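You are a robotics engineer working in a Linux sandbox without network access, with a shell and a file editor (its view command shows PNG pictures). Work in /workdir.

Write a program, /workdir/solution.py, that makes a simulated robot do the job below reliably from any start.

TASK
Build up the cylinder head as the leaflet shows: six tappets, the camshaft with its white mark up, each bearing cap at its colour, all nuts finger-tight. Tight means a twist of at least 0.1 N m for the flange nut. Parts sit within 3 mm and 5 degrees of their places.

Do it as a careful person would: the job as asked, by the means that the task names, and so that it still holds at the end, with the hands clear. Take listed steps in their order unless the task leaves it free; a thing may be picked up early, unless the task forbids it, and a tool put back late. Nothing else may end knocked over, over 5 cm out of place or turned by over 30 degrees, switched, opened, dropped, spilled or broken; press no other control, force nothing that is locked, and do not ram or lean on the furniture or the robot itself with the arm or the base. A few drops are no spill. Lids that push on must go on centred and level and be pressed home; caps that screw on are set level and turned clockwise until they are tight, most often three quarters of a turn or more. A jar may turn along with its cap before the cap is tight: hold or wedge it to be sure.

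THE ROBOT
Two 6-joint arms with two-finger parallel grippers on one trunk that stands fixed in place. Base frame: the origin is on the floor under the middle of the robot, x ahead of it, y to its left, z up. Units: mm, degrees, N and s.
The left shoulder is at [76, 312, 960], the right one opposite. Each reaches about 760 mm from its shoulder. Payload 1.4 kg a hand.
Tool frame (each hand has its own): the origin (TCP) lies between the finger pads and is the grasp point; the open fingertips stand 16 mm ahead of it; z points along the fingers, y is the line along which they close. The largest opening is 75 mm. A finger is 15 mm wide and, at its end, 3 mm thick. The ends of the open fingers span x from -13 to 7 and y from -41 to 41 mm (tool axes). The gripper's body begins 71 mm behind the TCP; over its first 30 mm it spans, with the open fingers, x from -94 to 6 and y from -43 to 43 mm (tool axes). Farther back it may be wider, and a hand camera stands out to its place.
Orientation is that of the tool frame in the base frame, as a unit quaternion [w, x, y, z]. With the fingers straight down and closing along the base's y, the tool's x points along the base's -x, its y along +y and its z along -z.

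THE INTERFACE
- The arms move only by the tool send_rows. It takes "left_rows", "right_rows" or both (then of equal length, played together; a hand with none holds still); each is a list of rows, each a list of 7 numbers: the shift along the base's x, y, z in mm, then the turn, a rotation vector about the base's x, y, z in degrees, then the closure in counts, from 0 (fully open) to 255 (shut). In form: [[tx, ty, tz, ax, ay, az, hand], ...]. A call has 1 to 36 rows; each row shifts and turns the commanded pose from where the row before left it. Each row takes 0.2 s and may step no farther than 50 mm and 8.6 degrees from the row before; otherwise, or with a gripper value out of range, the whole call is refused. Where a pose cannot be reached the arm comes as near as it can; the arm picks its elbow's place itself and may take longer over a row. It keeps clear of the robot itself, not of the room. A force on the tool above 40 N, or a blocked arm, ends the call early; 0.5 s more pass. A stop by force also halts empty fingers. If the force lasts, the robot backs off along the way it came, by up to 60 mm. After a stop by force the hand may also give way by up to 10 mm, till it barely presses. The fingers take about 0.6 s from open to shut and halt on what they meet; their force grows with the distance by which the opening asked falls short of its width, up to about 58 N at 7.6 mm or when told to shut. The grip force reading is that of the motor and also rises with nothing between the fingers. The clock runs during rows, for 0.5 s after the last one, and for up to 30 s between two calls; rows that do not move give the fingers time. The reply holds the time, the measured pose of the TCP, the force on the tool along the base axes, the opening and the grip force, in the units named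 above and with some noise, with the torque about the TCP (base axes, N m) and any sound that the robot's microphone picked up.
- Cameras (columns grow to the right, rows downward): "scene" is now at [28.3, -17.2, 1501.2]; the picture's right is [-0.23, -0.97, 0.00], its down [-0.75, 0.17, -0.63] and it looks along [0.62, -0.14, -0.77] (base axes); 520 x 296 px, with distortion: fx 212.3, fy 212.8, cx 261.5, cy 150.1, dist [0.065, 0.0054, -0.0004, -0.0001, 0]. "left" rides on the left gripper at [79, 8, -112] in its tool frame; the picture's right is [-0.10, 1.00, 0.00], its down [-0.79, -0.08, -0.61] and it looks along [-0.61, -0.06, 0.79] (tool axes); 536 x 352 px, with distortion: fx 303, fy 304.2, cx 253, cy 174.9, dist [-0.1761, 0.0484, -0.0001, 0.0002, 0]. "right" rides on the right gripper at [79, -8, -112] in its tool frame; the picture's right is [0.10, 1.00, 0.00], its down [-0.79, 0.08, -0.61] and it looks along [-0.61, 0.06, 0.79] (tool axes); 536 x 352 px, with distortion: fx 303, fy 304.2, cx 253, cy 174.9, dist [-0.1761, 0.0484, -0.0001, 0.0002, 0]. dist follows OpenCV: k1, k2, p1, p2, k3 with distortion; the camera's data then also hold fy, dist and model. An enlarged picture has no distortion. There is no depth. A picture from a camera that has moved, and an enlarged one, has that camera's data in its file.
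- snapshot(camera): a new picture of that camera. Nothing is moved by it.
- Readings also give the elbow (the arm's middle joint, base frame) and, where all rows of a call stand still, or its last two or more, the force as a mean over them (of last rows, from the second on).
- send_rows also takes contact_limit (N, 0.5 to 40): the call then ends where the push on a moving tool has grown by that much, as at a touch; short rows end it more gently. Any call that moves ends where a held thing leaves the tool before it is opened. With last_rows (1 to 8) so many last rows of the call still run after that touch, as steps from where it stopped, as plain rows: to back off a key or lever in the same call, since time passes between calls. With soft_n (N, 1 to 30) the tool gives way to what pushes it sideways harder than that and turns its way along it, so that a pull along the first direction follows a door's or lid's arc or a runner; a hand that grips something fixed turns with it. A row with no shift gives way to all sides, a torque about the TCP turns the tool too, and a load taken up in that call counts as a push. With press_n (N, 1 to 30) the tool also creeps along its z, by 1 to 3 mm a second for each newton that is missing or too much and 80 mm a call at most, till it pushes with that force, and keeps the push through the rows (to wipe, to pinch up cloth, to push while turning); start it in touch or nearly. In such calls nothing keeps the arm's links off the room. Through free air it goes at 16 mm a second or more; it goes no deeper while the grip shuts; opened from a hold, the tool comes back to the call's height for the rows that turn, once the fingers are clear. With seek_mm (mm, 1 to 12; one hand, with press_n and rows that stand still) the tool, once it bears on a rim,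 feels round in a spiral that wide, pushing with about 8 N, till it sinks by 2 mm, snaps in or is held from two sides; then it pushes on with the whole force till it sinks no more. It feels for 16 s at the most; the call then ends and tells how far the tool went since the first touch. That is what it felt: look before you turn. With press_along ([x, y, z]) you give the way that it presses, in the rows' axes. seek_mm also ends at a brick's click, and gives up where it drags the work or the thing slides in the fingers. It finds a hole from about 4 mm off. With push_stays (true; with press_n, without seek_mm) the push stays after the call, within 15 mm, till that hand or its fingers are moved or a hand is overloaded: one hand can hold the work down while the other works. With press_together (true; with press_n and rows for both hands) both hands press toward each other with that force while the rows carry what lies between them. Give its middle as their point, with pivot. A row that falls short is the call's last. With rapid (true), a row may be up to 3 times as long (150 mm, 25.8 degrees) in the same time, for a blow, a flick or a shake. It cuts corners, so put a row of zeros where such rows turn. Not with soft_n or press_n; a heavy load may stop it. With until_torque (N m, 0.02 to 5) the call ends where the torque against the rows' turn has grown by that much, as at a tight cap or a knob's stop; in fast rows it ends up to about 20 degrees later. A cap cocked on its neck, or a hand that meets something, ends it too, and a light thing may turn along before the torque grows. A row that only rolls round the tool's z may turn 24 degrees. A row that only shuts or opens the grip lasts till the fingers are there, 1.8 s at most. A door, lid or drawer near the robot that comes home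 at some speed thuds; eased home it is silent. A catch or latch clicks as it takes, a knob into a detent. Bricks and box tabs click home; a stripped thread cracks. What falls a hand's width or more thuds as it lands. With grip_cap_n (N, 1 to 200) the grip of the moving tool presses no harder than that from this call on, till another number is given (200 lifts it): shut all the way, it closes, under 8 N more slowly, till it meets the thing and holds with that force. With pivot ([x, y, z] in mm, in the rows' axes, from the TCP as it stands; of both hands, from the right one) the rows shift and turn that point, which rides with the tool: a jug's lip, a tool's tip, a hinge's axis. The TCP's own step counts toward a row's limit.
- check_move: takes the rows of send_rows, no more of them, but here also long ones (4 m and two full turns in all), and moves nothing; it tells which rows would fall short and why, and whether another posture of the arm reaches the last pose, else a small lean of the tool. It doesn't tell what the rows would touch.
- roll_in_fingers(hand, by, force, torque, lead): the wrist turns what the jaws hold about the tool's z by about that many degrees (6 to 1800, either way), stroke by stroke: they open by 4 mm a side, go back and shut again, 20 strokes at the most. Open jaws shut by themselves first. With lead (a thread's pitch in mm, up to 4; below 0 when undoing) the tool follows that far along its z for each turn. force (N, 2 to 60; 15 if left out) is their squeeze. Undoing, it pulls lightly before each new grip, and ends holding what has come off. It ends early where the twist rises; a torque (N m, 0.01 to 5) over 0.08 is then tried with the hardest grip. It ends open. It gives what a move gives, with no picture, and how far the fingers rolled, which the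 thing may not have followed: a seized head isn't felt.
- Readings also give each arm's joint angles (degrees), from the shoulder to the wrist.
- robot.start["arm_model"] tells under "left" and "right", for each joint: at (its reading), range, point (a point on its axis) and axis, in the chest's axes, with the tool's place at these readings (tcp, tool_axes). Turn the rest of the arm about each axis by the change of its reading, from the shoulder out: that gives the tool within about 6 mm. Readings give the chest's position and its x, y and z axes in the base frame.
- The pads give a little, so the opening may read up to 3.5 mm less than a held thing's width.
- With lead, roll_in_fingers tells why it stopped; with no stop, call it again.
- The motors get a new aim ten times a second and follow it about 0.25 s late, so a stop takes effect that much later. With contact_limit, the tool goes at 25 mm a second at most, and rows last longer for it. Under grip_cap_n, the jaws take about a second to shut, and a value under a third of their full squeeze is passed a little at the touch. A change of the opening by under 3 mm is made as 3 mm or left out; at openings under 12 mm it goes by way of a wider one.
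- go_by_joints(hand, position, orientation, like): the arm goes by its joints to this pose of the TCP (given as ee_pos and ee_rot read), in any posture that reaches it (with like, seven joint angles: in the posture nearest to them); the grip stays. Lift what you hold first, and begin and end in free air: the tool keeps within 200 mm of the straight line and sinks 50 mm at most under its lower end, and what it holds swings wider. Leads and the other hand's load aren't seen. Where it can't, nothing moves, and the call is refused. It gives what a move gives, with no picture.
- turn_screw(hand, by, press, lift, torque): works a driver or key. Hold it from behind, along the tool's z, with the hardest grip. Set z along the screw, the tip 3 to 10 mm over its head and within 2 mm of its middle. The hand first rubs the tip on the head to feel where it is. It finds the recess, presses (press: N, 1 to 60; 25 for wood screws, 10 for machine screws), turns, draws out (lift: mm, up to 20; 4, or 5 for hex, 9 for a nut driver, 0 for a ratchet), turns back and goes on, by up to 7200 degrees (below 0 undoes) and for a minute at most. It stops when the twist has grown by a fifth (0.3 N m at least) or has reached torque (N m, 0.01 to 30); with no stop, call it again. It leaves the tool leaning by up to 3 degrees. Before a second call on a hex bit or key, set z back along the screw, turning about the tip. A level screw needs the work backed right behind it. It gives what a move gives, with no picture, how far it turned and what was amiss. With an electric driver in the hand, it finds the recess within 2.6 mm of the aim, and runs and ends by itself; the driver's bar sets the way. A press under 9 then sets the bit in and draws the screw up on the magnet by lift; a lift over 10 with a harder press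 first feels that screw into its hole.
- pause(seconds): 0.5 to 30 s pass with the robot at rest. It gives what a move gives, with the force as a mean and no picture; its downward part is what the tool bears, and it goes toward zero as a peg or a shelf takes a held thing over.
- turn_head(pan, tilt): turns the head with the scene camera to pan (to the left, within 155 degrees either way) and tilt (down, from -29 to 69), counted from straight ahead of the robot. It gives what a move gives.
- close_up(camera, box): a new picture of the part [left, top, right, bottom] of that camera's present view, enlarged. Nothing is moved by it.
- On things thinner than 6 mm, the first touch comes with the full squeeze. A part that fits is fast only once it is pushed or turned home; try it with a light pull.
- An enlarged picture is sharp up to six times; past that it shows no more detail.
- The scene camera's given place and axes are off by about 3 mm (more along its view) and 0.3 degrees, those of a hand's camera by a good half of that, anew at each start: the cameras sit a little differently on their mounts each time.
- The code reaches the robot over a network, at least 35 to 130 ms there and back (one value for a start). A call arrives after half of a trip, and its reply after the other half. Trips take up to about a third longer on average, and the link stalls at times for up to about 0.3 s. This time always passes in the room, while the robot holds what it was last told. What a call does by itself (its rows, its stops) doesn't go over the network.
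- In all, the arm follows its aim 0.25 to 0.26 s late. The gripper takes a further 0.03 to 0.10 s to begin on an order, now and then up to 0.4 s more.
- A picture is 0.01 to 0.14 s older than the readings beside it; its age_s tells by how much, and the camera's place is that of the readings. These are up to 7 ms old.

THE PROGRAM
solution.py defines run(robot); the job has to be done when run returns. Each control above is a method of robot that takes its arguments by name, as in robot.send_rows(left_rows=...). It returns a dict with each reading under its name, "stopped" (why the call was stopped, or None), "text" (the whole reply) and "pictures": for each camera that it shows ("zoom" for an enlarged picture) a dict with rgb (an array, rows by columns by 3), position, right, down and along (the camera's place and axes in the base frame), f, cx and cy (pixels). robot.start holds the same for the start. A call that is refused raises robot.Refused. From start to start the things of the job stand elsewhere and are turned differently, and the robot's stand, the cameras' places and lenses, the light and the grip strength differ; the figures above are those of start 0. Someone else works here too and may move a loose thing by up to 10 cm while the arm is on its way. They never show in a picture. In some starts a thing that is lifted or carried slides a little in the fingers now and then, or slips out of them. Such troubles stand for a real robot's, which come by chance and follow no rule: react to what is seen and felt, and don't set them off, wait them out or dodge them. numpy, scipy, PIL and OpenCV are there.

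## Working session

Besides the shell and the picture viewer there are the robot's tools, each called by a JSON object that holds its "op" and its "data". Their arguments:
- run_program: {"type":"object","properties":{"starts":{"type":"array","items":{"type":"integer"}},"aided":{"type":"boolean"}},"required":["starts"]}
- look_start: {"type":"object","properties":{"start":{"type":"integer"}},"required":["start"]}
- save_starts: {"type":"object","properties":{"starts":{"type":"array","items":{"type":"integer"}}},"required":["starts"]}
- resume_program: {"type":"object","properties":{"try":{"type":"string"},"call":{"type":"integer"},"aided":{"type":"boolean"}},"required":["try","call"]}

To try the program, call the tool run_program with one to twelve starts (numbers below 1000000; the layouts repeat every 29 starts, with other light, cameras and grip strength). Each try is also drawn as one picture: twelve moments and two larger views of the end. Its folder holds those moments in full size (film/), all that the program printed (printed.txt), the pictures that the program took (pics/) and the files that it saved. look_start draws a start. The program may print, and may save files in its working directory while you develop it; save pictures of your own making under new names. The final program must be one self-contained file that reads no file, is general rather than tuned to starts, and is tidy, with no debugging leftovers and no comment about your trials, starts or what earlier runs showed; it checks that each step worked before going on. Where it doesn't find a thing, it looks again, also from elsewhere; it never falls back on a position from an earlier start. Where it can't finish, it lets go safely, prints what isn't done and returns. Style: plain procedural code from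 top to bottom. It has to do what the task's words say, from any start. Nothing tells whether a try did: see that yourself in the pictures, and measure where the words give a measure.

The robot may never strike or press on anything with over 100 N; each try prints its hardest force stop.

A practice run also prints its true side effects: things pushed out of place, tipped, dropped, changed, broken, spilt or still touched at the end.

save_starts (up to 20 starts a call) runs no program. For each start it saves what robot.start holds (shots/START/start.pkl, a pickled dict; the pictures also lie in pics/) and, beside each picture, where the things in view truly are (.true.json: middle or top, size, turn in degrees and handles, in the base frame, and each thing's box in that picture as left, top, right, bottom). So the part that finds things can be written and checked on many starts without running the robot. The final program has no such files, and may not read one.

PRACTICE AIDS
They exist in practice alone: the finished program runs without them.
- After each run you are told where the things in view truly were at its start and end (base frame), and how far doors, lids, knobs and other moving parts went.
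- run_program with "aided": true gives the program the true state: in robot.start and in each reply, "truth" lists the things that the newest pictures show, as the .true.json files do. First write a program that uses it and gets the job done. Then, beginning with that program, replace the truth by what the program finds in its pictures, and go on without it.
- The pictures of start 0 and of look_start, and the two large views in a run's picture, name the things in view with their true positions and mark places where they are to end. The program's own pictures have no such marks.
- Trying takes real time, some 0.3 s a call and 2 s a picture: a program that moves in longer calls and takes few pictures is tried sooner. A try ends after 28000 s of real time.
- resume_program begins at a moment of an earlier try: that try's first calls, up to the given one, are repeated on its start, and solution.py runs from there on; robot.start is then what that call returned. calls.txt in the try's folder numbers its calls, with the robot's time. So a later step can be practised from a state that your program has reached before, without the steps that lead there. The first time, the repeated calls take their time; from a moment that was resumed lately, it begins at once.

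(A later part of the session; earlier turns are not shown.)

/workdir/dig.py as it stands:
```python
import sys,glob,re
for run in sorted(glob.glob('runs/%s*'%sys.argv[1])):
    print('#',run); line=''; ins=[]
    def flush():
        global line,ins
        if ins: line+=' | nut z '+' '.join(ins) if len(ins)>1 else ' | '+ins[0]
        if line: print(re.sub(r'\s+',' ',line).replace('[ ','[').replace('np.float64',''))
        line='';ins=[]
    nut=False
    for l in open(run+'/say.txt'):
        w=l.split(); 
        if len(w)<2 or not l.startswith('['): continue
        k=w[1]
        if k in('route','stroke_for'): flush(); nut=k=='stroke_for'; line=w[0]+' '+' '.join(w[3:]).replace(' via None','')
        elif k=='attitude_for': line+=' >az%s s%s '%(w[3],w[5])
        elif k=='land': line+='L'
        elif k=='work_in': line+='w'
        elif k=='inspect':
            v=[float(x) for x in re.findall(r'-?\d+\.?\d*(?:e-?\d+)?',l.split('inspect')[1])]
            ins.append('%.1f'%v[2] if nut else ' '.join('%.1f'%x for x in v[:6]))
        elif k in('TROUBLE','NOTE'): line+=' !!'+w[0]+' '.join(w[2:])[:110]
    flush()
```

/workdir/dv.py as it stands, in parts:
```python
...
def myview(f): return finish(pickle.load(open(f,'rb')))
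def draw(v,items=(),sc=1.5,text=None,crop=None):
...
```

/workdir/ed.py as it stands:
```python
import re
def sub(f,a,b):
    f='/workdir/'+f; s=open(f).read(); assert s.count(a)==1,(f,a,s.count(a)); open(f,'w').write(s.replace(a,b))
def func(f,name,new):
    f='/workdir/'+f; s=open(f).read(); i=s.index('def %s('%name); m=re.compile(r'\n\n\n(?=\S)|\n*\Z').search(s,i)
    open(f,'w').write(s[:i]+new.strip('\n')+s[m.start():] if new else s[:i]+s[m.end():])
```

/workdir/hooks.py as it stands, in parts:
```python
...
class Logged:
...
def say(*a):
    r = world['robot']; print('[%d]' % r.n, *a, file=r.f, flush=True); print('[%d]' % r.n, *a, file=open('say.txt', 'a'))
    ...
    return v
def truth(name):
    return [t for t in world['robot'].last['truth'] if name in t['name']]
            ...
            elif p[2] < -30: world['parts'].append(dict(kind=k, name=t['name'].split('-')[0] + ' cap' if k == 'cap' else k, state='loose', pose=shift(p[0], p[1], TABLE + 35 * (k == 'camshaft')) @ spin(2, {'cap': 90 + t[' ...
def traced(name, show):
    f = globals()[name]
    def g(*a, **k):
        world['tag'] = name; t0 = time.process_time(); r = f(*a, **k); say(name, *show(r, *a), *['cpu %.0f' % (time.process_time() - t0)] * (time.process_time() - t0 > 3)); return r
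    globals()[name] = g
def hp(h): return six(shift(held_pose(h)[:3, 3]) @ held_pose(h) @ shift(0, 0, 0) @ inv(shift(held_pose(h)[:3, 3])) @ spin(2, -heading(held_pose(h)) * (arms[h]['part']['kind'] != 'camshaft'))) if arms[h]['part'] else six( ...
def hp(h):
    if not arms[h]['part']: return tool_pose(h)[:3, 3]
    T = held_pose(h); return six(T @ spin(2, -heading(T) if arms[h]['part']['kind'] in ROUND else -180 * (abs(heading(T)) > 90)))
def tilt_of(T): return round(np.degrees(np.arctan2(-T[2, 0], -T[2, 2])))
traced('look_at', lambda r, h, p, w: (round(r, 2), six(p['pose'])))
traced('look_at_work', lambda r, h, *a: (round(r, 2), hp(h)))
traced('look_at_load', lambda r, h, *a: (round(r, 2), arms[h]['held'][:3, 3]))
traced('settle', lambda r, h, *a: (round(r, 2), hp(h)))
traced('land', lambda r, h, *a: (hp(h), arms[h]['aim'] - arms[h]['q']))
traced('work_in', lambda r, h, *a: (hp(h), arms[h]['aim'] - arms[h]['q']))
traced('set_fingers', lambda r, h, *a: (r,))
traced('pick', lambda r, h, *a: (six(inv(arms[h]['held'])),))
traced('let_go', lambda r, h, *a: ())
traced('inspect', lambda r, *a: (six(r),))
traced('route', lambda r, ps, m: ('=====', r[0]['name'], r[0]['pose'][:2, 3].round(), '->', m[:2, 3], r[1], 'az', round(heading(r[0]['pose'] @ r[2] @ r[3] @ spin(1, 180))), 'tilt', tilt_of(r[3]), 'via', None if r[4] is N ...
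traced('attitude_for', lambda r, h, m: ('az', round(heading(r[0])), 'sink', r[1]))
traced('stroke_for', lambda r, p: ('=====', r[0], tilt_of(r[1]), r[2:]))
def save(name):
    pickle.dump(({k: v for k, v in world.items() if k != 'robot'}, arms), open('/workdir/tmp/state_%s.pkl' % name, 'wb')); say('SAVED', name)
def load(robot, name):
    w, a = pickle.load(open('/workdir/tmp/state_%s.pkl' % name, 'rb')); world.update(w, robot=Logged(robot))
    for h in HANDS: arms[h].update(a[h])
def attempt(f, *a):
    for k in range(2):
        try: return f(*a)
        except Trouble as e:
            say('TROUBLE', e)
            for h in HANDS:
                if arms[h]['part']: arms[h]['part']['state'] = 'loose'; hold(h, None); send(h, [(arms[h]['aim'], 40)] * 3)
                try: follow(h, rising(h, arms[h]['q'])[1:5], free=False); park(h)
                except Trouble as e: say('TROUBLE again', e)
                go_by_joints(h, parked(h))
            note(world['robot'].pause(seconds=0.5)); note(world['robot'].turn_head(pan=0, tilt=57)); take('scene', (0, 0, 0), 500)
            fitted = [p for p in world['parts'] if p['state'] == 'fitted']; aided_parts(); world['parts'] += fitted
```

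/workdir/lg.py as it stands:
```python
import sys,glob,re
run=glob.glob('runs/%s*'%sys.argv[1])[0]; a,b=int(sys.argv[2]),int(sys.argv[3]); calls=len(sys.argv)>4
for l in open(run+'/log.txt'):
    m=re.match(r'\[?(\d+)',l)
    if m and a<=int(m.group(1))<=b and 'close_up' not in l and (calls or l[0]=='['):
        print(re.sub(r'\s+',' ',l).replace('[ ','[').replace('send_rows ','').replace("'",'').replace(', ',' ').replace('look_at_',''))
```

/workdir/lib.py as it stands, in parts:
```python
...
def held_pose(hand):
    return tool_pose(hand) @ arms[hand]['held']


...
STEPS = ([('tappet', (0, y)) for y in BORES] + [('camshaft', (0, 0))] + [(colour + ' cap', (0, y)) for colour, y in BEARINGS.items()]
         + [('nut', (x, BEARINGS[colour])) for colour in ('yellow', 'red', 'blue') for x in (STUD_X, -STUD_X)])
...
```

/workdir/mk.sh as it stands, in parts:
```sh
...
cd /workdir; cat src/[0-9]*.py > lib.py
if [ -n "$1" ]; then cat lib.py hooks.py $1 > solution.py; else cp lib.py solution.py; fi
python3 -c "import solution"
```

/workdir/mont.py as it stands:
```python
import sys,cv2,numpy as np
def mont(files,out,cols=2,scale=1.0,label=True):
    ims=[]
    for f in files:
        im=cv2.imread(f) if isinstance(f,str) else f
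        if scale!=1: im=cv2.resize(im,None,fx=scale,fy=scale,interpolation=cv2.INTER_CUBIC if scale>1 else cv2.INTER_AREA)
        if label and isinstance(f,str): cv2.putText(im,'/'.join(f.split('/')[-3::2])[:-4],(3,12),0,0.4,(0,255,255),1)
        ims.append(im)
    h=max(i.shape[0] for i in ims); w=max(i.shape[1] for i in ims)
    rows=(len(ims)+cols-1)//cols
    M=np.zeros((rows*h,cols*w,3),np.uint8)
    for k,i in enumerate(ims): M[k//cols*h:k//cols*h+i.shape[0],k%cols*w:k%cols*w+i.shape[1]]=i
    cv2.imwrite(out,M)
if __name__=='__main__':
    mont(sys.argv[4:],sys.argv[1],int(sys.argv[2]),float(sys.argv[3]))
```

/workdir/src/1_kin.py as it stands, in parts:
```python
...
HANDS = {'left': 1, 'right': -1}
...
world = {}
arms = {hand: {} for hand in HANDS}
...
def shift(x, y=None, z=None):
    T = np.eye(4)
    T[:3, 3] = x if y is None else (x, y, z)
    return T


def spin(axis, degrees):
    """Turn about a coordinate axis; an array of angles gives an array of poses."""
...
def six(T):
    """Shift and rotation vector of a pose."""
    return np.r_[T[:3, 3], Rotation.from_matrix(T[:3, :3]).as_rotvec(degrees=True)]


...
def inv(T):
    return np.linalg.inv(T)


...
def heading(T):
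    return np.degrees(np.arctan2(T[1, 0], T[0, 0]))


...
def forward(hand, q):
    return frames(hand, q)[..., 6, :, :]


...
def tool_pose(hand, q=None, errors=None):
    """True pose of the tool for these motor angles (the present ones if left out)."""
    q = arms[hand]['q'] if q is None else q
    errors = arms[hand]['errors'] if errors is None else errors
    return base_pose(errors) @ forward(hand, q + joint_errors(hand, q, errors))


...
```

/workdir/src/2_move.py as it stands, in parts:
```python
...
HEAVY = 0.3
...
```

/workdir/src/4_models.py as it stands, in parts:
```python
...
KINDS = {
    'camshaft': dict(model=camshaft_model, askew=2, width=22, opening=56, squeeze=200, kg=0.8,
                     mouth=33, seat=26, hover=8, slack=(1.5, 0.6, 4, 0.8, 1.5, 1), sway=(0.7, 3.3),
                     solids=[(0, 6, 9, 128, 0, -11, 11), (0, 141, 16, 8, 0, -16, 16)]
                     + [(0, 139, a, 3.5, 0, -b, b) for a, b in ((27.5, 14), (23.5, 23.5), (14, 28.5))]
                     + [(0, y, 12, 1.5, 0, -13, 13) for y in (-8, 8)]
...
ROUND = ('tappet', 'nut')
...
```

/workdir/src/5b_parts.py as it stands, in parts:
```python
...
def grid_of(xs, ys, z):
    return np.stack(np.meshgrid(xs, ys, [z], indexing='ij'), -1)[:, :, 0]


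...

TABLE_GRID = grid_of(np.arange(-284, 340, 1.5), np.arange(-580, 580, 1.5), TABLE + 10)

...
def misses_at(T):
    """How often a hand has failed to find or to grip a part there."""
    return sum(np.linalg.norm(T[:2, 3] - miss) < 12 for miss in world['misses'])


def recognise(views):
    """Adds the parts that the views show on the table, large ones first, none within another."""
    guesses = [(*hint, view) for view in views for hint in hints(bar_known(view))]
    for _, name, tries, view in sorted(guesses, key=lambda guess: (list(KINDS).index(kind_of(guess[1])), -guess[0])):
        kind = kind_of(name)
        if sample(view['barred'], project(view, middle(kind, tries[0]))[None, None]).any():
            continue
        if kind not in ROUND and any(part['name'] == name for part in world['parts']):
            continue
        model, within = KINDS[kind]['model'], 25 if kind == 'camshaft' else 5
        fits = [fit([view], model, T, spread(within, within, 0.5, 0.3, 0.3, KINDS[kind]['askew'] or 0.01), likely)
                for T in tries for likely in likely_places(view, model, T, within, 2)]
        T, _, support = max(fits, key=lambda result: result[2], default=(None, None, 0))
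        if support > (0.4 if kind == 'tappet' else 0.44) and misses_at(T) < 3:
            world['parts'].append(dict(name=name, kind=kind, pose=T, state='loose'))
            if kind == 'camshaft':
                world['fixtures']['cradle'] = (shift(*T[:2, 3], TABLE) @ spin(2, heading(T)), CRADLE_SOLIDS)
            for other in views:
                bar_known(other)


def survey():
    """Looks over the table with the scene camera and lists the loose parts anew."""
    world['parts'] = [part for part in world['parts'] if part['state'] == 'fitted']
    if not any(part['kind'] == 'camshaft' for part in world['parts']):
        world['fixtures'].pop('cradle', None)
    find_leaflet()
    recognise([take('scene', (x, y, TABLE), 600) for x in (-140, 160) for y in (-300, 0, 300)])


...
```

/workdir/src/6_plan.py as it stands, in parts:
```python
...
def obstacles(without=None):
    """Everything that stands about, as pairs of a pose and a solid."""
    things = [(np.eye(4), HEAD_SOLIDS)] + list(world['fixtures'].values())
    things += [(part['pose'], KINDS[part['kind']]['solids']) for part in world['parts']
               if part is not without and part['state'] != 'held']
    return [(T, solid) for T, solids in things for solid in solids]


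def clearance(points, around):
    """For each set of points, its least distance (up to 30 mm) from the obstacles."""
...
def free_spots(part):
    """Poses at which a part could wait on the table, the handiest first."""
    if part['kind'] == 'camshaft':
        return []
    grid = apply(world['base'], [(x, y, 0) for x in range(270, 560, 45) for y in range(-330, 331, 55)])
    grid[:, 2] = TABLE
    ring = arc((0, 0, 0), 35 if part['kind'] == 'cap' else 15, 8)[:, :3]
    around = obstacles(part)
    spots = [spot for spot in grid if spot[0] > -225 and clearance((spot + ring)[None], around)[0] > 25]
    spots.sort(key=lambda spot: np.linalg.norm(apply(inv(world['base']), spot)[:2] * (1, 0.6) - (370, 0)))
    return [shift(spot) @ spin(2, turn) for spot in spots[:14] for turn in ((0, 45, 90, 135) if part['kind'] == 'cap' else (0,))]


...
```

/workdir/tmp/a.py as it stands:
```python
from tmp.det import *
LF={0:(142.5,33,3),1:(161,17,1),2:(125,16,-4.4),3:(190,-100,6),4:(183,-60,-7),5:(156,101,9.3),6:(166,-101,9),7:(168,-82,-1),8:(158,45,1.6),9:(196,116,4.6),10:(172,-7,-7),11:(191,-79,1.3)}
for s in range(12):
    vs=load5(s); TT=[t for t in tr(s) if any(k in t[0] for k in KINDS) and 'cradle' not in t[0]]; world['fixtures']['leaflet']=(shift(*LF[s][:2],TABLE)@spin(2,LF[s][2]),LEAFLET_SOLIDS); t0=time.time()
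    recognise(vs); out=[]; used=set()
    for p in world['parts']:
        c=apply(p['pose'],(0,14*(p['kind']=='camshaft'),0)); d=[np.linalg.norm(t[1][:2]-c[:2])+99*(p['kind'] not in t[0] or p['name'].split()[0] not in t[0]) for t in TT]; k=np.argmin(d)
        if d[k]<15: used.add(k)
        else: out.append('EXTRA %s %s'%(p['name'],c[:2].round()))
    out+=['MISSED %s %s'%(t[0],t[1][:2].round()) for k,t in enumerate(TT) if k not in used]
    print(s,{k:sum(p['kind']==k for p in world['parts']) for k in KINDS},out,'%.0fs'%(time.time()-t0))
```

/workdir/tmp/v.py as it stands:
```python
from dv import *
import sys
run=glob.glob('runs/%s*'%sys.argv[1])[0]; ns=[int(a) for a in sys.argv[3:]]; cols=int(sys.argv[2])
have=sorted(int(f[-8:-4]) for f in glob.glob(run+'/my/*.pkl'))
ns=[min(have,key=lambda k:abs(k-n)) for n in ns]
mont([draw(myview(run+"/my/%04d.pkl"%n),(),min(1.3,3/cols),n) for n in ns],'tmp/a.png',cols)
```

View /workdir/tmp/a.png

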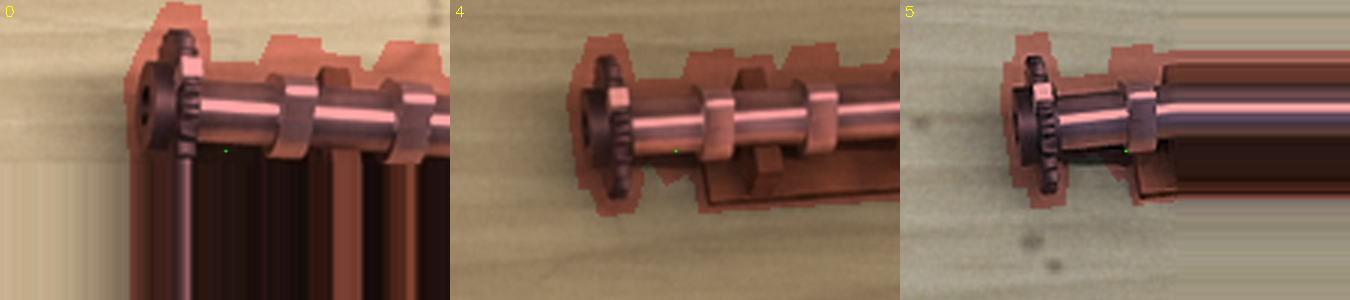

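```bash
cd /workdir && cat > tmp/e.py <<'E'
from ed import *
sub('src/5b_parts.py',"""        if support > (0.4 if kind == 'tappet' else 0.44) and misses_at(T) < 3:
""","""        if support > 0.42 and T[0, 3] > FRONT_EDGE + 8 and misses_at(T) < 3 and clearance(T[None, None, :3, 3], obstacles())[0] > 6:
""")
sub('src/5b_parts.py',"TABLE_GRID = grid_of(np.arange(-284, 340, 1.5)","FRONT_EDGE = -282\nTABLE_GRID = grid_of(np.arange(FRONT_EDGE, 340, 1.5)")
sub('src/6_plan.py',"spot[0] > -225","spot[0] > FRONT_EDGE + 55")
sub('src/5b_parts.py',"""    world['parts'] = [part for part in world['parts'] if part['state'] == 'fitted']
""","""    world['parts'] = [part for part in world['parts'] if part['state'] == 'fitted']
""")
s=open('hooks.py').read()
s=s[:s.index('def truth(')]+'''def traced(name, show):
    f = globals()[name]
    def g(*a, **k):
        world['tag'] = name; t0 = time.process_time(); r = f(*a, **k); say(name, *show(r, *a), *['cpu %.0f' % (time.process_time() - t0)] * (time.process_time() - t0 > 3)); return r
    globals()[name] = g
def hp(h):
    if not arms[h]['part']: return tool_pose(h)[:3, 3]
    T = held_pose(h); return six(T @ spin(2, -heading(T) if arms[h]['part']['kind'] in ROUND else -180 * (abs(heading(T)) > 90)))
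def tilt_of(T): return round(np.degrees(np.arctan2(-T[2, 0], -T[2, 2])))
def lead_now(h): return np.linalg.norm((forward(h, arms[h]['aim']) - forward(h, arms[h]['read']))[:3, 3])
traced('look_at', lambda r, h, p, w: (round(r, 2), six(p['pose'])))
traced('look_at_work', lambda r, h, *a: (round(r, 2), hp(h)))
traced('look_at_load', lambda r, h, *a: (round(r, 2), arms[h]['held'][:3, 3]))
traced('settle', lambda r, h, *a: (round(r, 2), hp(h)))
traced('land', lambda r, h, *a: (hp(h), arms[h]['aim'] - arms[h]['q']))
traced('work_in', lambda r, h, *a: (hp(h), arms[h]['aim'] - arms[h]['q']))
traced('set_fingers', lambda r, h, *a: (r,))
traced('pick', lambda r, h, *a: (six(inv(arms[h]['held'])),))
traced('let_go', lambda r, h, *a: ())
traced('put_down', lambda r, h, *a: ())
traced('nut_height', lambda r, *a: (round(r, 1),))
traced('find_fingers', lambda r, h: (r, six(arms[h]['mount'])))
traced('find_head', lambda r: (six(inv(world['base'])),))
traced('newly_at', lambda r, *a: (None if r is None else six(r['pose']),))
traced('vantage', lambda r, s: (s, r[0], r[0] and six(tool_pose(*r))))
traced('recognise', lambda r, *a: ({k: [p['pose'][:2, 3].round().astype(int).tolist() for p in world['parts'] if p['kind'] == k and p['state'] == 'loose'] for k in KINDS}, 'leaflet' in world['fixtures'] and six(world['fixtures']['leaflet'][0])[[0, 1, 5]].round()))
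traced('route', lambda r, ps, m: ('=====', r[0]['name'], r[0]['pose'][:2, 3].round(), '->', m[:2, 3], r[1], 'az', round(heading(r[0]['pose'] @ r[2] @ r[3] @ spin(1, 180))), 'tilt', tilt_of(r[3]), 'via', None if r[4] is None else r[4][:2, 3].round()))
traced('attitude_for', lambda r, h, m: ('az', round(heading(r[0])), 'sink', r[1]))
traced('stroke_for', lambda r, p: ('=====', r[0], tilt_of(r[1]), int(r[2]), int(r[3])))
_nudge = nudge
def nudge(h, change):
    q = arms[h]['q']; _nudge(h, change); say('nudge', change, arms[h]['q'] - q)
_send = send
def send(h, commands, **k):
    heavy = arms[h]['load'] > HEAVY
    try: _send(h, commands, **k)
    finally:
        if heavy: say('lead', round(np.linalg.norm((forward(h, commands[-1][0]) - forward(h, arms[h]['read']))[:3, 3])), commands[-1][0] - arms[h]['read'])
_print = print
def print(*a, **k):
    if 'file' not in k: say('TROUBLE', *a)
    _print(*a, **k)
_wake = wake
def wake(robot): _wake(Logged(robot))
_install = install
def install(name, place):
    os.makedirs('states', exist_ok=True); n = world['robot'].n
    pickle.dump(({k: v for k, v in world.items() if k != 'robot'}, arms), open('states/%04d.pkl' % n, 'wb')); say('STEP', name, place, world['robot'].last.get('time'))
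    _install(name, place)
def load(robot, path):
    w, a = pickle.load(open(path, 'rb')); world.update(w, robot=Logged(robot))
    for h in HANDS: arms[h].update(a[h])
'''
open('hooks.py','w').write(s)
open('exp_0.py','w').write('')
s=open('dig.py').read()
s=s.replace("elif k=='inspect':","elif k=='put_down': line+=' D'\n        elif k=='vantage': line+=' V'\n        elif k=='nut_height': ins.append(w[2])\n        elif k=='newly_at' and w[2]=='None': line+=' | None'\n        elif k=='newly_at':")
s=s.replace("l.split('inspect')","l.split('newly_at')").replace("ins.append('%.1f'%v[2] if nut else ' '.join('%.1f'%x for x in v[:6]))","line+=' | z%.1f'%v[2]+(' %s'%[round(x,1) for x in v] if 'camshaft' in line else '')")
open('dig.py','w').write(s)
E
./py tmp/e.py; ./mk.sh; ./py tmp/a.py; cat > exp_p.py <<'E'
STEPS[:] = [('camshaft', (0, 0)), ('red cap', (0, 80))]
E
./mk.sh exp_p.py
```

```text
0 {'camshaft': 1, 'cap': 3, 'tappet': 6, 'nut': 6} ['EXTRA blue cap [ -64. -267.]'] 3s
1 {'camshaft': 1, 'cap': 3, 'tappet': 6, 'nut': 6} [] 2s
2 {'camshaft': 1, 'cap': 3, 'tappet': 6, 'nut': 6} [] 3s
3 {'camshaft': 1, 'cap': 3, 'tappet': 6, 'nut': 6} [] 3s
4 {'camshaft': 1, 'cap': 3, 'tappet': 6, 'nut': 6} [] 3s
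5 {'camshaft': 1, 'cap': 3, 'tappet': 6, 'nut': 6} [] 3s
6 {'camshaft': 1, 'cap': 3, 'tappet': 6, 'nut': 6} [] 2s
7 {'camshaft': 1, 'cap': 3, 'tappet': 6, 'nut': 6} [] 2s
8 {'camshaft': 1, 'cap': 3, 'tappet': 5, 'nut': 6} ['MISSED bucket tappet [110.  58.]'] 2s
9 {'camshaft': 1, 'cap': 3, 'tappet': 6, 'nut': 6} [] 3s
10 {'camshaft': 1, 'cap': 3, 'tappet': 6, 'nut': 6} [] 2s
11 {'camshaft': 1, 'cap': 3, 'tappet': 6, 'nut': 6} [] 3s
```

{"op": "run_program", "data": {"starts": [0,3,11,6]}}

```text
start 0: the program ran to its end; ended at 11 s after 16 calls; force stops 0; side effects: none; picture: runs/027_start0/film.png
truly, at the start (base frame, mm): bucket tappet middle [530.0, 177.0, 752.0], turned 26.0 degrees; bucket tappet middle [591.0, 195.0, 752.0], turned -96.0 degrees; bucket tappet middle [507.0, 381.0, 752.0], turned -110.0 degrees; bucket tappet middle [704.0, 173.0, 752.0], turned 15.0 degrees; bucket tappet middle [646.0, 196.0, 752.0], turned 131.0 degrees; bucket tappet middle [603.0, 290.0, 752.0], turned -96.0 degrees; camshaft middle [429.0, -342.0, 775.0], turned -94.0 degrees; red-marked bearing cap middle [542.0, -425.0, 749.0], turned 129.0 degrees; yellow-marked bearing cap middle [755.0, -303.0, 749.0], turned -129.0 degrees; flange nut middle [492.0, 103.0, 745.0], turned -146.0 degrees; flange nut middle [402.0, 340.0, 745.0], turned 18.0 degrees; flange nut middle [461.0, 249.0, 745.0], turned 62.0 degrees; flange nut middle [398.0, 93.0, 745.0], turned 1.0 degrees; flange nut middle [435.0, 205.0, 745.0], turned 135.0 degrees; flange nut middle [486.0, 298.0, 745.0], turned 30.0 degrees; camshaft cradle middle [428.0, -356.0, 757.0], turned -94.0 degrees
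truly, at the end (base frame, mm): bucket tappet middle [530.0, 177.0, 752.0], turned 26.0 degrees; bucket tappet middle [591.0, 195.0, 752.0], turned -96.0 degrees; bucket tappet middle [507.0, 381.0, 752.0], turned -110.0 degrees; bucket tappet middle [704.0, 173.0, 752.0], turned 15.0 degrees; bucket tappet middle [646.0, 196.0, 752.0], turned 131.0 degrees; bucket tappet middle [603.0, 290.0, 752.0], turned -96.0 degrees; camshaft middle [429.0, -342.0, 775.0], turned -94.0 degrees; red-marked bearing cap middle [542.0, -425.0, 749.0], turned 129.0 degrees; yellow-marked bearing cap middle [755.0, -303.0, 749.0], turned -129.0 degrees; blue-marked bearing cap middle [561.0, -317.0, 749.0], turned 53.0 degrees; flange nut middle [492.0, 103.0, 745.0], turned -146.0 degrees; flange nut middle [402.0, 340.0, 745.0], turned 18.0 degrees; flange nut middle [398.0, 93.0, 745.0], turned 1.0 degrees; flange nut middle [435.0, 205.0, 745.0], turned 135.0 degrees; camshaft cradle middle [428.0, -356.0, 757.0], turned -94.0 degrees
Giving up: the left arm cannot reach that far
Not done: the camshaft at (0, 0) on the head
Not done: the red cap at (0, 80) on the head

start 3: the program ran to its end; ended at 178 s after 113 calls; force stops 0; side effects: none; picture: runs/027_start3/film.png
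truly, at the start (base frame, mm): bucket tappet middle [519.0, 222.0, 752.0], turned -104.0 degrees; bucket tappet middle [607.0, 339.0, 752.0], turned 162.0 degrees; bucket tappet middle [399.0, 281.0, 752.0], turned -70.0 degrees; bucket tappet middle [656.0, 236.0, 752.0], turned 109.0 degrees; bucket tappet middle [780.0, 241.0, 752.0], turned -112.0 degrees; bucket tappet middle [431.0, 417.0, 752.0], turned 167.0 degrees; camshaft middle [408.0, -194.0, 775.0], turned -91.0 degrees; red-marked bearing cap middle [630.0, -237.0, 749.0], turned -131.0 degrees; yellow-marked bearing cap middle [540.0, -452.0, 749.0], turned 23.0 degrees; blue-marked bearing cap middle [544.0, -240.0, 749.0], turned -73.0 degrees; flange nut middle [478.0, 290.0, 745.0], turned -118.0 degrees; flange nut middle [358.0, 277.0, 745.0], turned -105.0 degrees; flange nut middle [311.0, 242.0, 745.0], turned -42.0 degrees; flange nut middle [413.0, 202.0, 745.0], turned 96.0 degrees; flange nut middle [550.0, 266.0, 745.0], turned 60.0 degrees; flange nut middle [290.0, 327.0, 745.0], turned -155.0 degrees
truly, at the end (base frame, mm): bucket tappet middle [519.0, 222.0, 752.0], turned -104.0 degrees; bucket tappet middle [607.0, 339.0, 752.0], turned 162.0 degrees; bucket tappet middle [399.0, 281.0, 752.0], turned -70.0 degrees; bucket tappet middle [656.0, 236.0, 752.0], turned 109.0 degrees; bucket tappet middle [780.0, 241.0, 752.0], turned -112.0 degrees; bucket tappet middle [431.0, 417.0, 752.0], turned 167.0 degrees; camshaft middle [525.0, 14.0, 855.0], turned -90.0 degrees; red-marked bearing cap middle [525.0, 80.0, 864.0], turned -90.0 degrees; yellow-marked bearing cap middle [540.0, -452.0, 749.0], turned 23.0 degrees; blue-marked bearing cap middle [544.0, -240.0,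 749.0], turned -73.0 degrees; flange nut middle [478.0, 290.0, 745.0], turned -118.0 degrees; flange nut middle [358.0, 277.0, 745.0], turned -105.0 degrees; flange nut middle [311.0, 242.0, 745.0], turned -42.0 degrees; flange nut middle [413.0, 202.0, 745.0], turned 96.0 degrees; flange nut middle [550.0, 266.0, 745.0], turned 60.0 degrees; flange nut middle [290.0, 327.0, 745.0], turned -155.0 degrees
The head is built up and all nuts are tight.

start 11: the program ran to its end; ended at 144 s after 107 calls; force stops 0; side effects: none; picture: runs/027_start11/film.png
truly, at the start (base frame, mm): bucket tappet middle [357.0, 28.0, 752.0], turned -21.0 degrees; bucket tappet middle [405.0, 116.0, 752.0], turned 133.0 degrees; bucket tappet middle [508.0, 191.0, 752.0], turned 65.0 degrees; bucket tappet middle [679.0, 55.0, 752.0], turned -72.0 degrees; bucket tappet middle [541.0, 70.0, 752.0], turned -71.0 degrees; bucket tappet middle [552.0, 137.0, 752.0], turned -103.0 degrees; camshaft middle [293.0, -378.0, 775.0], turned -98.0 degrees; red-marked bearing cap middle [400.0, -366.0, 749.0], turned -99.0 degrees; yellow-marked bearing cap middle [447.0, -464.0, 749.0], turned -25.0 degrees; blue-marked bearing cap middle [593.0, -405.0, 749.0], turned -148.0 degrees; flange nut middle [365.0, -66.0, 745.0], turned 96.0 degrees; flange nut middle [260.0, 49.0, 745.0], turned 146.0 degrees; flange nut middle [376.0, 234.0, 745.0], turned -14.0 degrees; flange nut middle [274.0, -90.0, 745.0], turned 175.0 degrees; flange nut middle [408.0, 173.0, 745.0], turned -31.0 degrees; flange nut middle [329.0, 122.0, 745.0], turned 55.0 degrees
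truly, at the end (base frame, mm): bucket tappet middle [357.0, 28.0, 752.0], turned -21.0 degrees; bucket tappet middle [405.0, 116.0, 752.0], turned 133.0 degrees; bucket tappet middle [508.0, 191.0, 752.0], turned 65.0 degrees; bucket tappet middle [679.0, 55.0, 752.0], turned -72.0 degrees; bucket tappet middle [541.0, 70.0, 752.0], turned -71.0 degrees; bucket tappet middle [552.0, 137.0, 752.0], turned -103.0 degrees; camshaft middle [475.0, -136.0, 855.0], turned -90.0 degrees; red-marked bearing cap middle [475.0, -70.0, 864.0], turned -89.0 degrees; yellow-marked bearing cap middle [447.0, -464.0, 749.0], turned -25.0 degrees; blue-marked bearing cap middle [593.0, -405.0, 749.0], turned -148.0 degrees; flange nut middle [365.0, -66.0, 745.0], turned 96.0 degrees; flange nut middle [376.0, 234.0, 745.0], turned -14.0 degrees; flange nut middle [274.0, -90.0, 745.0], turned 175.0 degrees; flange nut middle [408.0, 173.0, 745.0], turned -31.0 degrees; flange nut middle [329.0, 122.0, 745.0], turned 55.0 degrees; camshaft cradle middle [291.0, -391.0, 757.0], turned -98.0 degrees
The head is built up and all nuts are tight.

start 6: the program ran to its end; ended at 1619 s after 906 calls; force stops 0; side effects: cam cap red on the floor; picture: runs/027_start6/film.png
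truly, at the start (base frame, mm): bucket tappet middle [451.0, 193.0, 752.0], turned 149.0 degrees; bucket tappet middle [562.0, 229.0, 752.0], turned -88.0 degrees; bucket tappet middle [552.0, 310.0, 752.0], turned 32.0 degrees; bucket tappet middle [678.0, 215.0, 752.0], turned -63.0 degrees; bucket tappet middle [508.0, 209.0, 752.0], turned -64.0 degrees; bucket tappet middle [588.0, 380.0, 752.0], turned -109.0 degrees; camshaft middle [359.0, -151.0, 775.0], turned -95.0 degrees; red-marked bearing cap middle [515.0, -256.0, 749.0], turned 107.0 degrees; yellow-marked bearing cap middle [746.0, -396.0, 749.0], turned 127.0 degrees; blue-marked bearing cap middle [619.0, -226.0, 749.0], turned 126.0 degrees; flange nut middle [350.0, 167.0, 745.0], turned -79.0 degrees; flange nut middle [382.0, 205.0, 745.0], turned -88.0 degrees; flange nut middle [342.0, 218.0, 745.0], turned -37.0 degrees; flange nut middle [406.0, 65.0, 745.0], turned -103.0 degrees; flange nut middle [457.0, 242.0, 745.0], turned -28.0 degrees; flange nut middle [526.0, 354.0, 745.0], turned -153.0 degrees
truly, at the end (base frame, mm): 
p cannot be put down
While clearing away: the red cap cannot be put down
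At the red cap: no red cap is to be found
While clearing away: the red cap cannot be put down
While clearing away: the red cap cannot be put down
While clearing away: the red cap cannot be put down
At the red cap: no red cap is to be found
While clearing away: the red cap cannot be put down
While clearing away: the red cap cannot be put down
While clearing away: the red cap cannot be put down
At the red cap: no red cap is to be found
While clearing away: the red cap cannot be put down
While clearing away: the red cap cannot be put down
While clearing away: the red cap cannot be put down
At the red cap: no red cap is to be found
While clearing away: the red cap cannot be put down
While clearing away: the red cap cannot be put down
While clearing away: the red cap cannot be put down
At the red cap: no red cap is to be found
While clearing away: the red cap cannot be put down
While clearing away: the red cap cannot be put down
While clearing away: the red cap cannot be put down
At the red cap: no red cap is to be found
While clearing away: the red cap cannot be put down
While clearing away: the red cap cannot be put down
While clearing away: the red cap cannot be put down
At the red cap: no red cap is to be found
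While clearing away: the red cap cannot be put down
While clearing away: the red cap cannot be put down
While clearing away: the red cap cannot be put down
At the red cap: no red cap is to be found
While clearing away: the red cap cannot be put down
While clearing away: the red cap cannot be put down
While clearing away: the red cap cannot be put down
At the red cap: no red cap is to be found
While clearing away: the red cap cannot be put down
While clearing away: the red cap cannot be put down
While clearing away: the red cap cannot be put down
At the red cap: no red cap is to be found
While clearing away: the red cap cannot be put down
While clearing away: the red cap cannot be put down
While clearing away: the red cap cannot be put down
At the red cap: no red cap is to be found
While clearing away: the red cap cannot be put down
While clearing away: the red cap cannot be put down
While clearing away: the red cap cannot be put down
Giving up: the red cap could not be fitted
While clearing away: the red cap cannot be put down
While clearing away: the red cap cannot be put down
While clearing away: the right arm cannot reach that far
Not done: the red cap at (0, 80) on the head
```

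```bash
cd /workdir && ./py dig.py 027 | cut -c1-330; grep -n -E "lead" runs/027_start6/say.txt | head -30 | cut -c1-100 | tr '\n' ';'
```

```text
# runs/027_start0
 !![14]Giving up: the left arm cannot reach that far !![16]Not done: the camshaft at (0, 0) on the head !![16]Not done: the red cap at (0, 80) on the head
# runs/027_start11
[28] camshaft [-184. -240.] -> [0. 0.] right az 82 tilt 20 >az0 s7 Lw | z25.7 [0.7, 0.3, 25.7, -0.1, -0.2, -0.1]
[81] red cap [-75. -215.] -> [0. 80.] right az -9 tilt 10 >az0 s22 Lw | z26.1 !![107]The head is built up and all nuts are tight.
# runs/027_start3
[28] camshaft [-117. -207.] -> [0. 0.] right az 93 tilt 20 >az0 s7 Lw | z26.4 [0.4, 0.5, 26.4, -0.1, -1.3, -0.3]
[84] red cap [105. -237.] -> [0. 80.] right az -26 tilt 45 >az0 s22 L | z26.8 !![113]The head is built up and all nuts are tight.
# runs/027_start6
[27] camshaft [-217. -164.] -> [0. 0.] left az -102 tilt 20 >az0 s7 Lw | z25.8 [0.6, -0.6, 25.8, -0.1, -0.4, -0.2]
[77] red cap [-61. -255.] -> [0. 80.] right az 17 tilt 55 >az0 s22 LwwLwwLww !![161]At the red cap: the red cap does not go in !![163]While clearing away: the red cap cannot be put down !![164]While clearing away: the red cap cannot be put down !![165]While cl
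15:[39] lead 62 [ 0.15 -3.75 -1.86 -3.85  0.9  -0.46];19:[42] lead 60 [ 0.22 -3.63 -1.89 -3.71  1.01 -0.44];20:[43] lead 65 [ 0.08 -4.89 -0.12 -5.31 -0.66 -1.  ];23:[46] lead 60 [ 0.19 -3.67 -1.3  -4.53  0.01 -0.28];26:[49] lead 60 [ 0.11 -3.39 -1.58 -4.81 -0.15 -0.26];28:[50] lead 65 [ 0.18 -3.61 -1.69 -5.25 -0.21 -0.28];30:[51] lead 69 [-0.08 -4.25 -1.62 -4.82 -0.36 -0.26];32:[52] lead 59 [-0.01 -3.38 -1.65 -4.17 -0.39 -0.25];37:[55] lead 56 [-0.03 -3.08 -1.52 -4.47 -0.32 -0.27];39:[56] lead 64 [-0.05 -3.37 -1.58 -5.8  -0.33 -0.26];44:[59] lead 49 [ 0.09 -2.63 -1.03 -4.71 -0.24 -0.23];48:[62] lead 27 [-0.05 -1.29 -0.52 -3.23  0.   -0.27];
```

View /workdir/runs/027_start6/film.png

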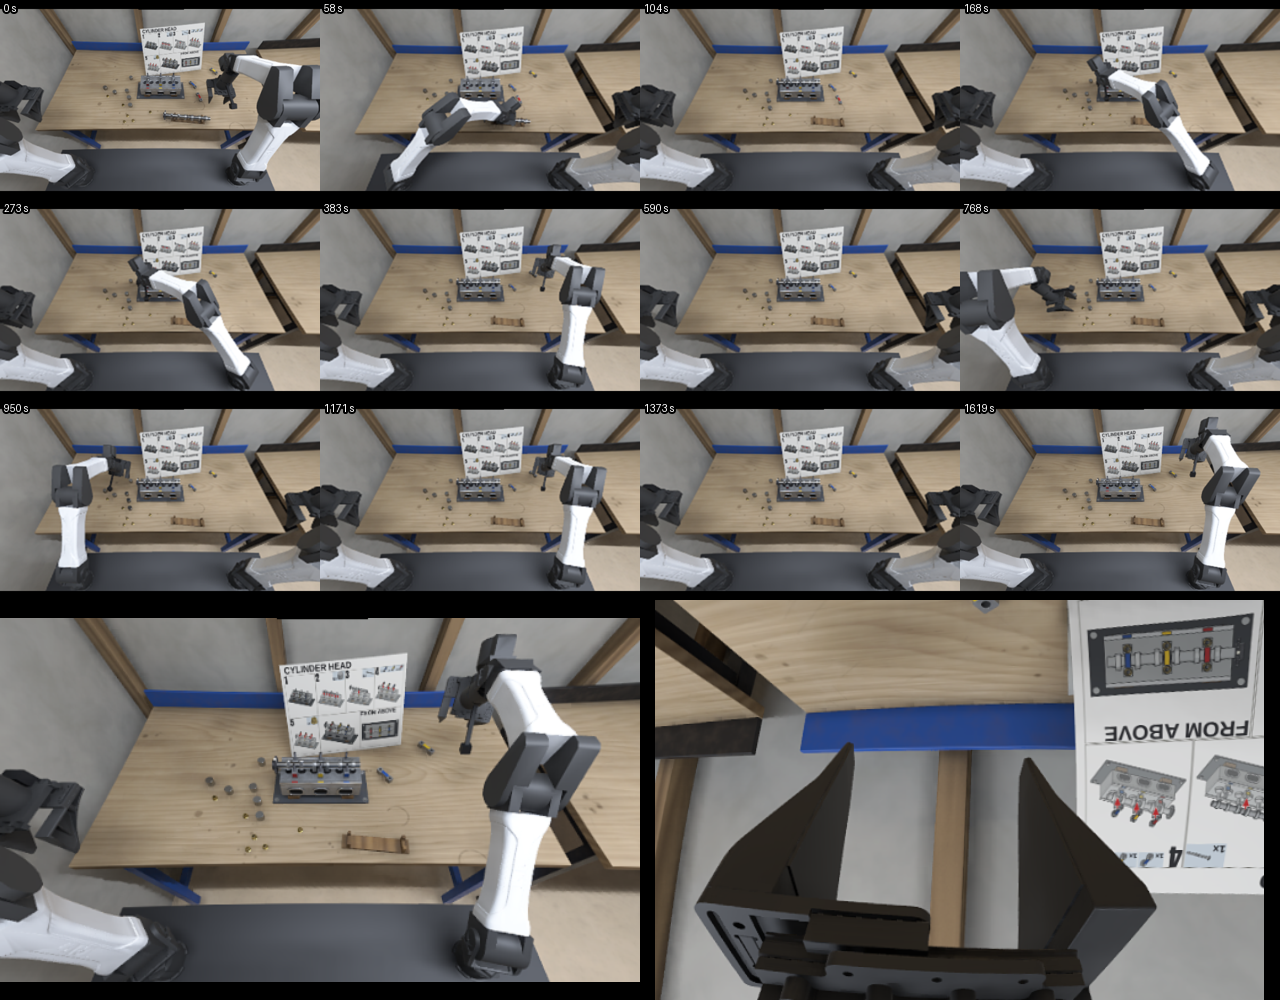

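```bash
cd /workdir && N=75 ./py lg.py 027_start6 77 135 | grep -v "load" | cut -c1-150
```

```text
[77] route ===== red cap [-61. -255.] -> [0. 80.] right az 17 tilt 55 via None 
[79] look_at 0.69 [-61.97 -252.24 -89.08 -1.3 -1.07 16.45] 
[81] look_at 0.69 [-60.71 -250.81 -86.95 -1.33 -0.94 14.78] 
[82] nudge [0. 0. 0. -1.51 -0.6 0.37] [0. 0.03 -0.05 -1.51 -0.65 0.41] 
[82] settle 0.62 [-65.5 -251.72 -64.84] 
[83] set_fingers 11.2 
[85] pick [-4.85 0.33 21.99 -2.1 123.87 1.42] 
[85] attitude_for az 0 sink 22 
[89] work 0.5 [-4.9 80.2 107.76 0.61 0.1 1.21] 
[92] work 0.36 [0.48 82.66 68.46 0.6 0.09 0.4 ] 
[93] nudge [0. 0.63 0. 0. 0.58 0. ] [0. 0.12 0.03 -0.53 0.64 0. ] 
[94] nudge [0. 0.5 0. 0.54 0. 0.23] [0. 0.56 -0.96 0.21 0.1 0.39] 
[95] nudge [0. 0.38 0. 1.19 0. 0. ] [0. 0.12 -0.19 0.1 0. 0. ] 
[96] nudge [0. 0.35 0. 1.27 0. 0. ] [0. -0.25 0.56 -0.42 0.1 0. ] 
[96] settle 6.68 [4.2 83.17 68.88 0.96 -0.76 -0.44] 
[97] work 0.39 [3.81 83.22 68.7 0.64 -1.22 -0.51] 
[98] nudge [0. 0.37 0. 1.08 0. 0. ] [0. -0.11 0.32 -0.47 0. -0. ] 
[99] nudge [0. 0.34 0. 1.25 0. 0. ] [0. -0.08 0.5 -1.01 0.29 -0. ] 
[100] nudge [0. 0. 0. 1.86 -0.41 0. ] [0. 0.11 -0.26 0.24 0.03 -0.02] 
[101] nudge [0. 0. 0. 1.86 -0.45 0. ] [0. 0.07 -0.24 0.36 -0.12 0. ] 
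[101] settle 8.98 [5.44 83.9 69.03 0.91 -1.73 -0.65] 
[102] work 0.32 [5.43 83.9 69.01 0.65 -1.69 -0.66] 
[103] nudge [0. 0. 0. 1.72 -0.32 0. ] [0. -0.04 -0.23 0.85 -0.18 0. ] 
[104] nudge [0. 0.36 0. 1.06 -0.1 0. ] [0. -0.13 0.36 -0.33 0.38 0. ] 
[105] nudge [0. 0.33 0. 1.07 -0.48 0. ] [0. 0.17 -0.13 -0.72 -0.31 0. ] 
[106] nudge [0. 0. 0. 1.92 -0.21 0. ] [0. -0.1 -0.17 0.84 -0.5 0. ] 
[106] settle 7.7 [3.61 84.66 69.04 0.69 -1.15 -0.2 ] 
[107] work 0.2 [3.61 84.67 69.06 0.74 -1.12 -0.17] 
[108] land [5.54 86.38 68.2 1.12 -1.56 -0.17] [-0.05 2.42 -0.26 0.86 -0.61 0.02] 
[109] work 0.32 [5.66 86.37 68.18 1.08 -1.57 -0.18] 
[110] work_in [7.44 87.88 67.56 2.02 -2.68 -0.14] [-0.24 2.33 1.55 3.83 -1.69 0.06] 
[111] work 0.4 [7.21 87.34 67.21 1.32 -2.35 -0.11] 
[112] work_in [7.47 86.97 66.24 1.56 -2.64 -0.13] [-0.25 2.81 2.04 4.91 -2.33 0.37] 
[113] work 0.35 [7.9 86.73 67.29 1.15 -3.04 -0.18] 
[116] work 0.38 [5.28 86.54 69.38 1.66 -2.04 -0.01] 
[117] nudge [0. 0. 0. 2. 0.34 -0.23] [0. 0.06 -0.39 0.92 0.26 -0.12] 
[118] nudge [0. 0.33 0. 1.39 0. -0.47] [0. 0.62 -0.68 -0.49 0.17 -0.6 ] 
[119] nudge [0. 0. 0. 2.59 0. 0.7 ] [0. -0.01 -0.01 0.19 0.11 0.71] 
[120] nudge [0. 0. 0. 2.42 -0.12 0. ] [0. -0.05 -0.03 0.18 0.11 0. ] 
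[120] settle 11.82 [6.62 85.22 68.95 1.15 -2.1 -0.5 ] 
[121] work 0.38 [6.51 85.27 68.94 1.29 -2.11 -0.55] 
[122] nudge [0. 0. 0. 2.25 -0.2 0. ] [0. -0.06 0.06 0.06 0.01 0. ] 
[123] nudge [0. 0. 0. 2.14 -0.21 0. ] [0. -0.17 0.27 -0.05 -0.1 0. ] 
[124] nudge [0. 0. 0. 1.94 -0.11 0. ] [0. 0.07 -0.13 0.08 -0.09 0. ] 
[125] nudge [0. 0. 0. 1.98 0. 0. ] [0. -0.04 0.07 -0.05 0. 0. ] 
[125] settle 10.59 [5.63 85.23 68.95 1.31 -1.96 -0.41] 
[126] work 0.38 [5.65 85.24 68.92 1.4 -1.94 -0.41] 
[127] nudge [0. 0. 0. 1.98 0. 0. ] [0. -0.03 0.06 -0.02 0. 0. ] 
[128] nudge [0. 0. 0. 1.94 0. 0. ] [0. 0.06 -0.12 0.1 0. 0. ] 
[129] nudge [0. 0. 0. 1.96 0. 0. ] [0. -0.03 0.04 0.01 0. 0. ] 
[130] nudge [0. 0. 0. 1.91 0. 0. ] [0. -0.01 0.01 0.02 0. 0. ] 
[130] settle 10.16 [5.44 85.05 68.87 1.35 -1.88 -0.41] 
[131] work 0.41 [5.69 84.68 68.98 1.47 -1.84 -0.44] 
[132] land [6.96 85.82 68.19 1.69 -2.09 -0.44] [-0.05 2.58 0.34 0.45 -0.76 0.02] 
[133] work 0.31 [7.1 85.72 68.19 1.39 -2.04 -0.34] 
[134] work_in [8.46 87.07 67.63 2.26 -3.02 -0.31] [-0.14 2.77 1.25 4.76 -1.77 0.03] 
[135] work 0.36 [8.44 87.09 67.92 2.22 -3.18 -0.37] 
```

```bash
cd /workdir && ./py tmp/v.py 027_start6 3 90 104 108 112 134 160
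```

```text
(no output)
```

View /workdir/tmp/a.png

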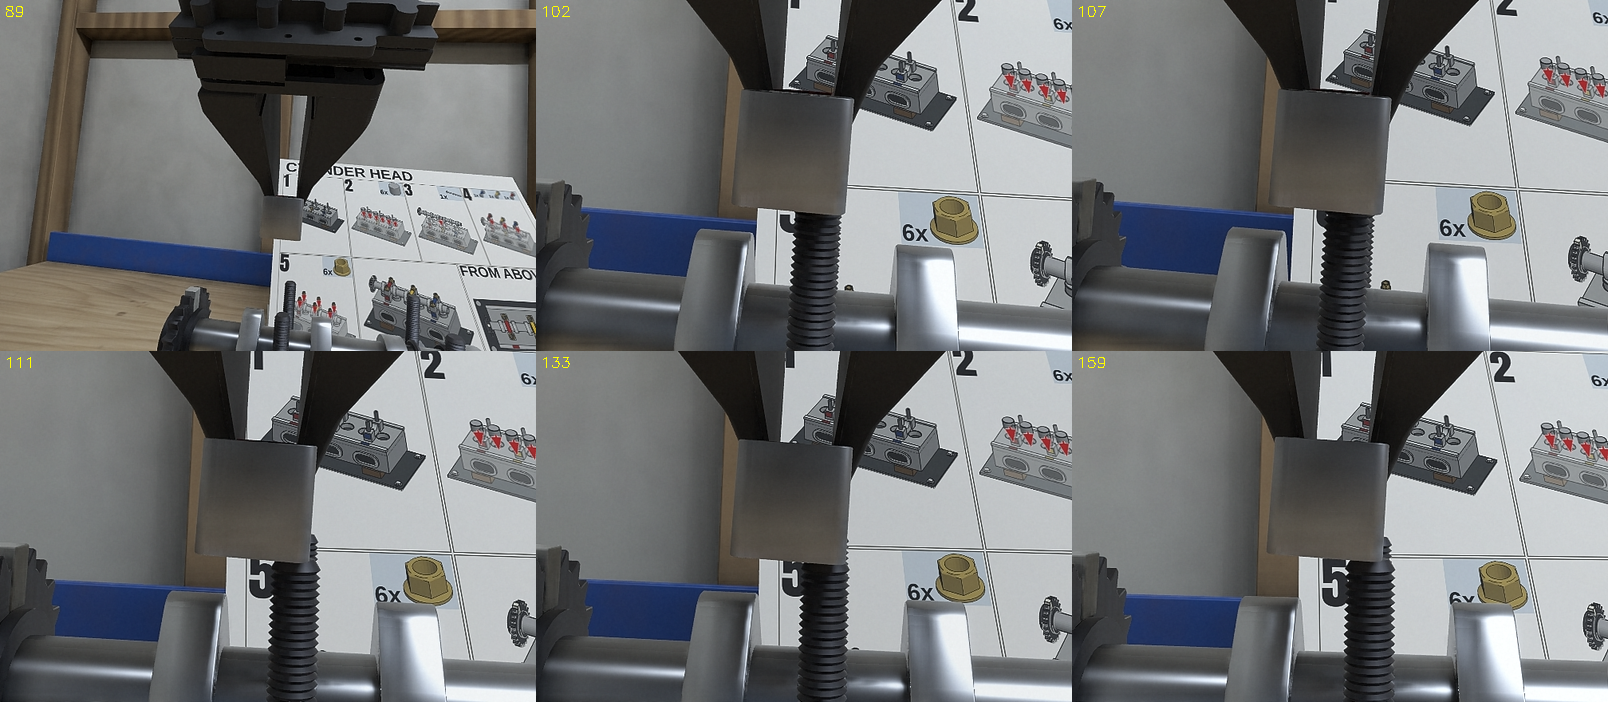

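```bash
cd /workdir && cat > tmp/b.py <<'E'
from dv import *
R='runs/027_start6/'
w,a=pickle.load(open(sorted(glob.glob(R+'states/*'))[-1],'rb')); world.update(w)
print(sorted(glob.glob(R+'my/00[89]*'))[:12])
ims=[]
for n in (88,89,91,92):
    v=myview(R+'my/%04d.pkl'%n); ims.append(draw(v,[(head_model,np.eye(4)),(camshaft_model,shift(0,0,26))],1.45,n)); print(n,six(v['pose']))
mont(ims,'tmp/a.png',2)
E
./py tmp/b.py;  grep -E "^\[(8[5-9]|9[0-2])\]" runs/027_start6/say.txt
```

```text
['runs/027_start6/my/0081.pkl', 'runs/027_start6/my/0085.pkl', 'runs/027_start6/my/0088.pkl', 'runs/027_start6/my/0089.pkl', 'runs/027_start6/my/0091.pkl', 'runs/027_start6/my/0092.pkl', 'runs/027_start6/my/0097.pkl']
88 [-147.61   68.71  128.21   60.35   72.51   72.56]
89 [-147.61   68.71  128.21   60.35   72.51   72.56]
91 [-140.86   72.65   86.64   60.41   71.65   71.8 ]
92 [-140.86   72.65   86.64   60.41   71.65   71.8 ]
[85] look_at_load 0.64 [15.56 -0.59 16.28]
[85] pick [ -4.85   0.33  21.99  -2.1  123.87   1.42]
[85] attitude_for az 0 sink 22
[88] look_at_load 0.65 [17.35 -0.46 13.63]
[89] look_at_work 0.5 [ -4.9   80.2  107.76   0.61   0.1    1.21]
[91] look_at_load 0.71 [16.94 -0.27 14.05]
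[92] look_at_work 0.36 [ 0.48 82.66 68.46  0.6   0.09  0.4 ]
```

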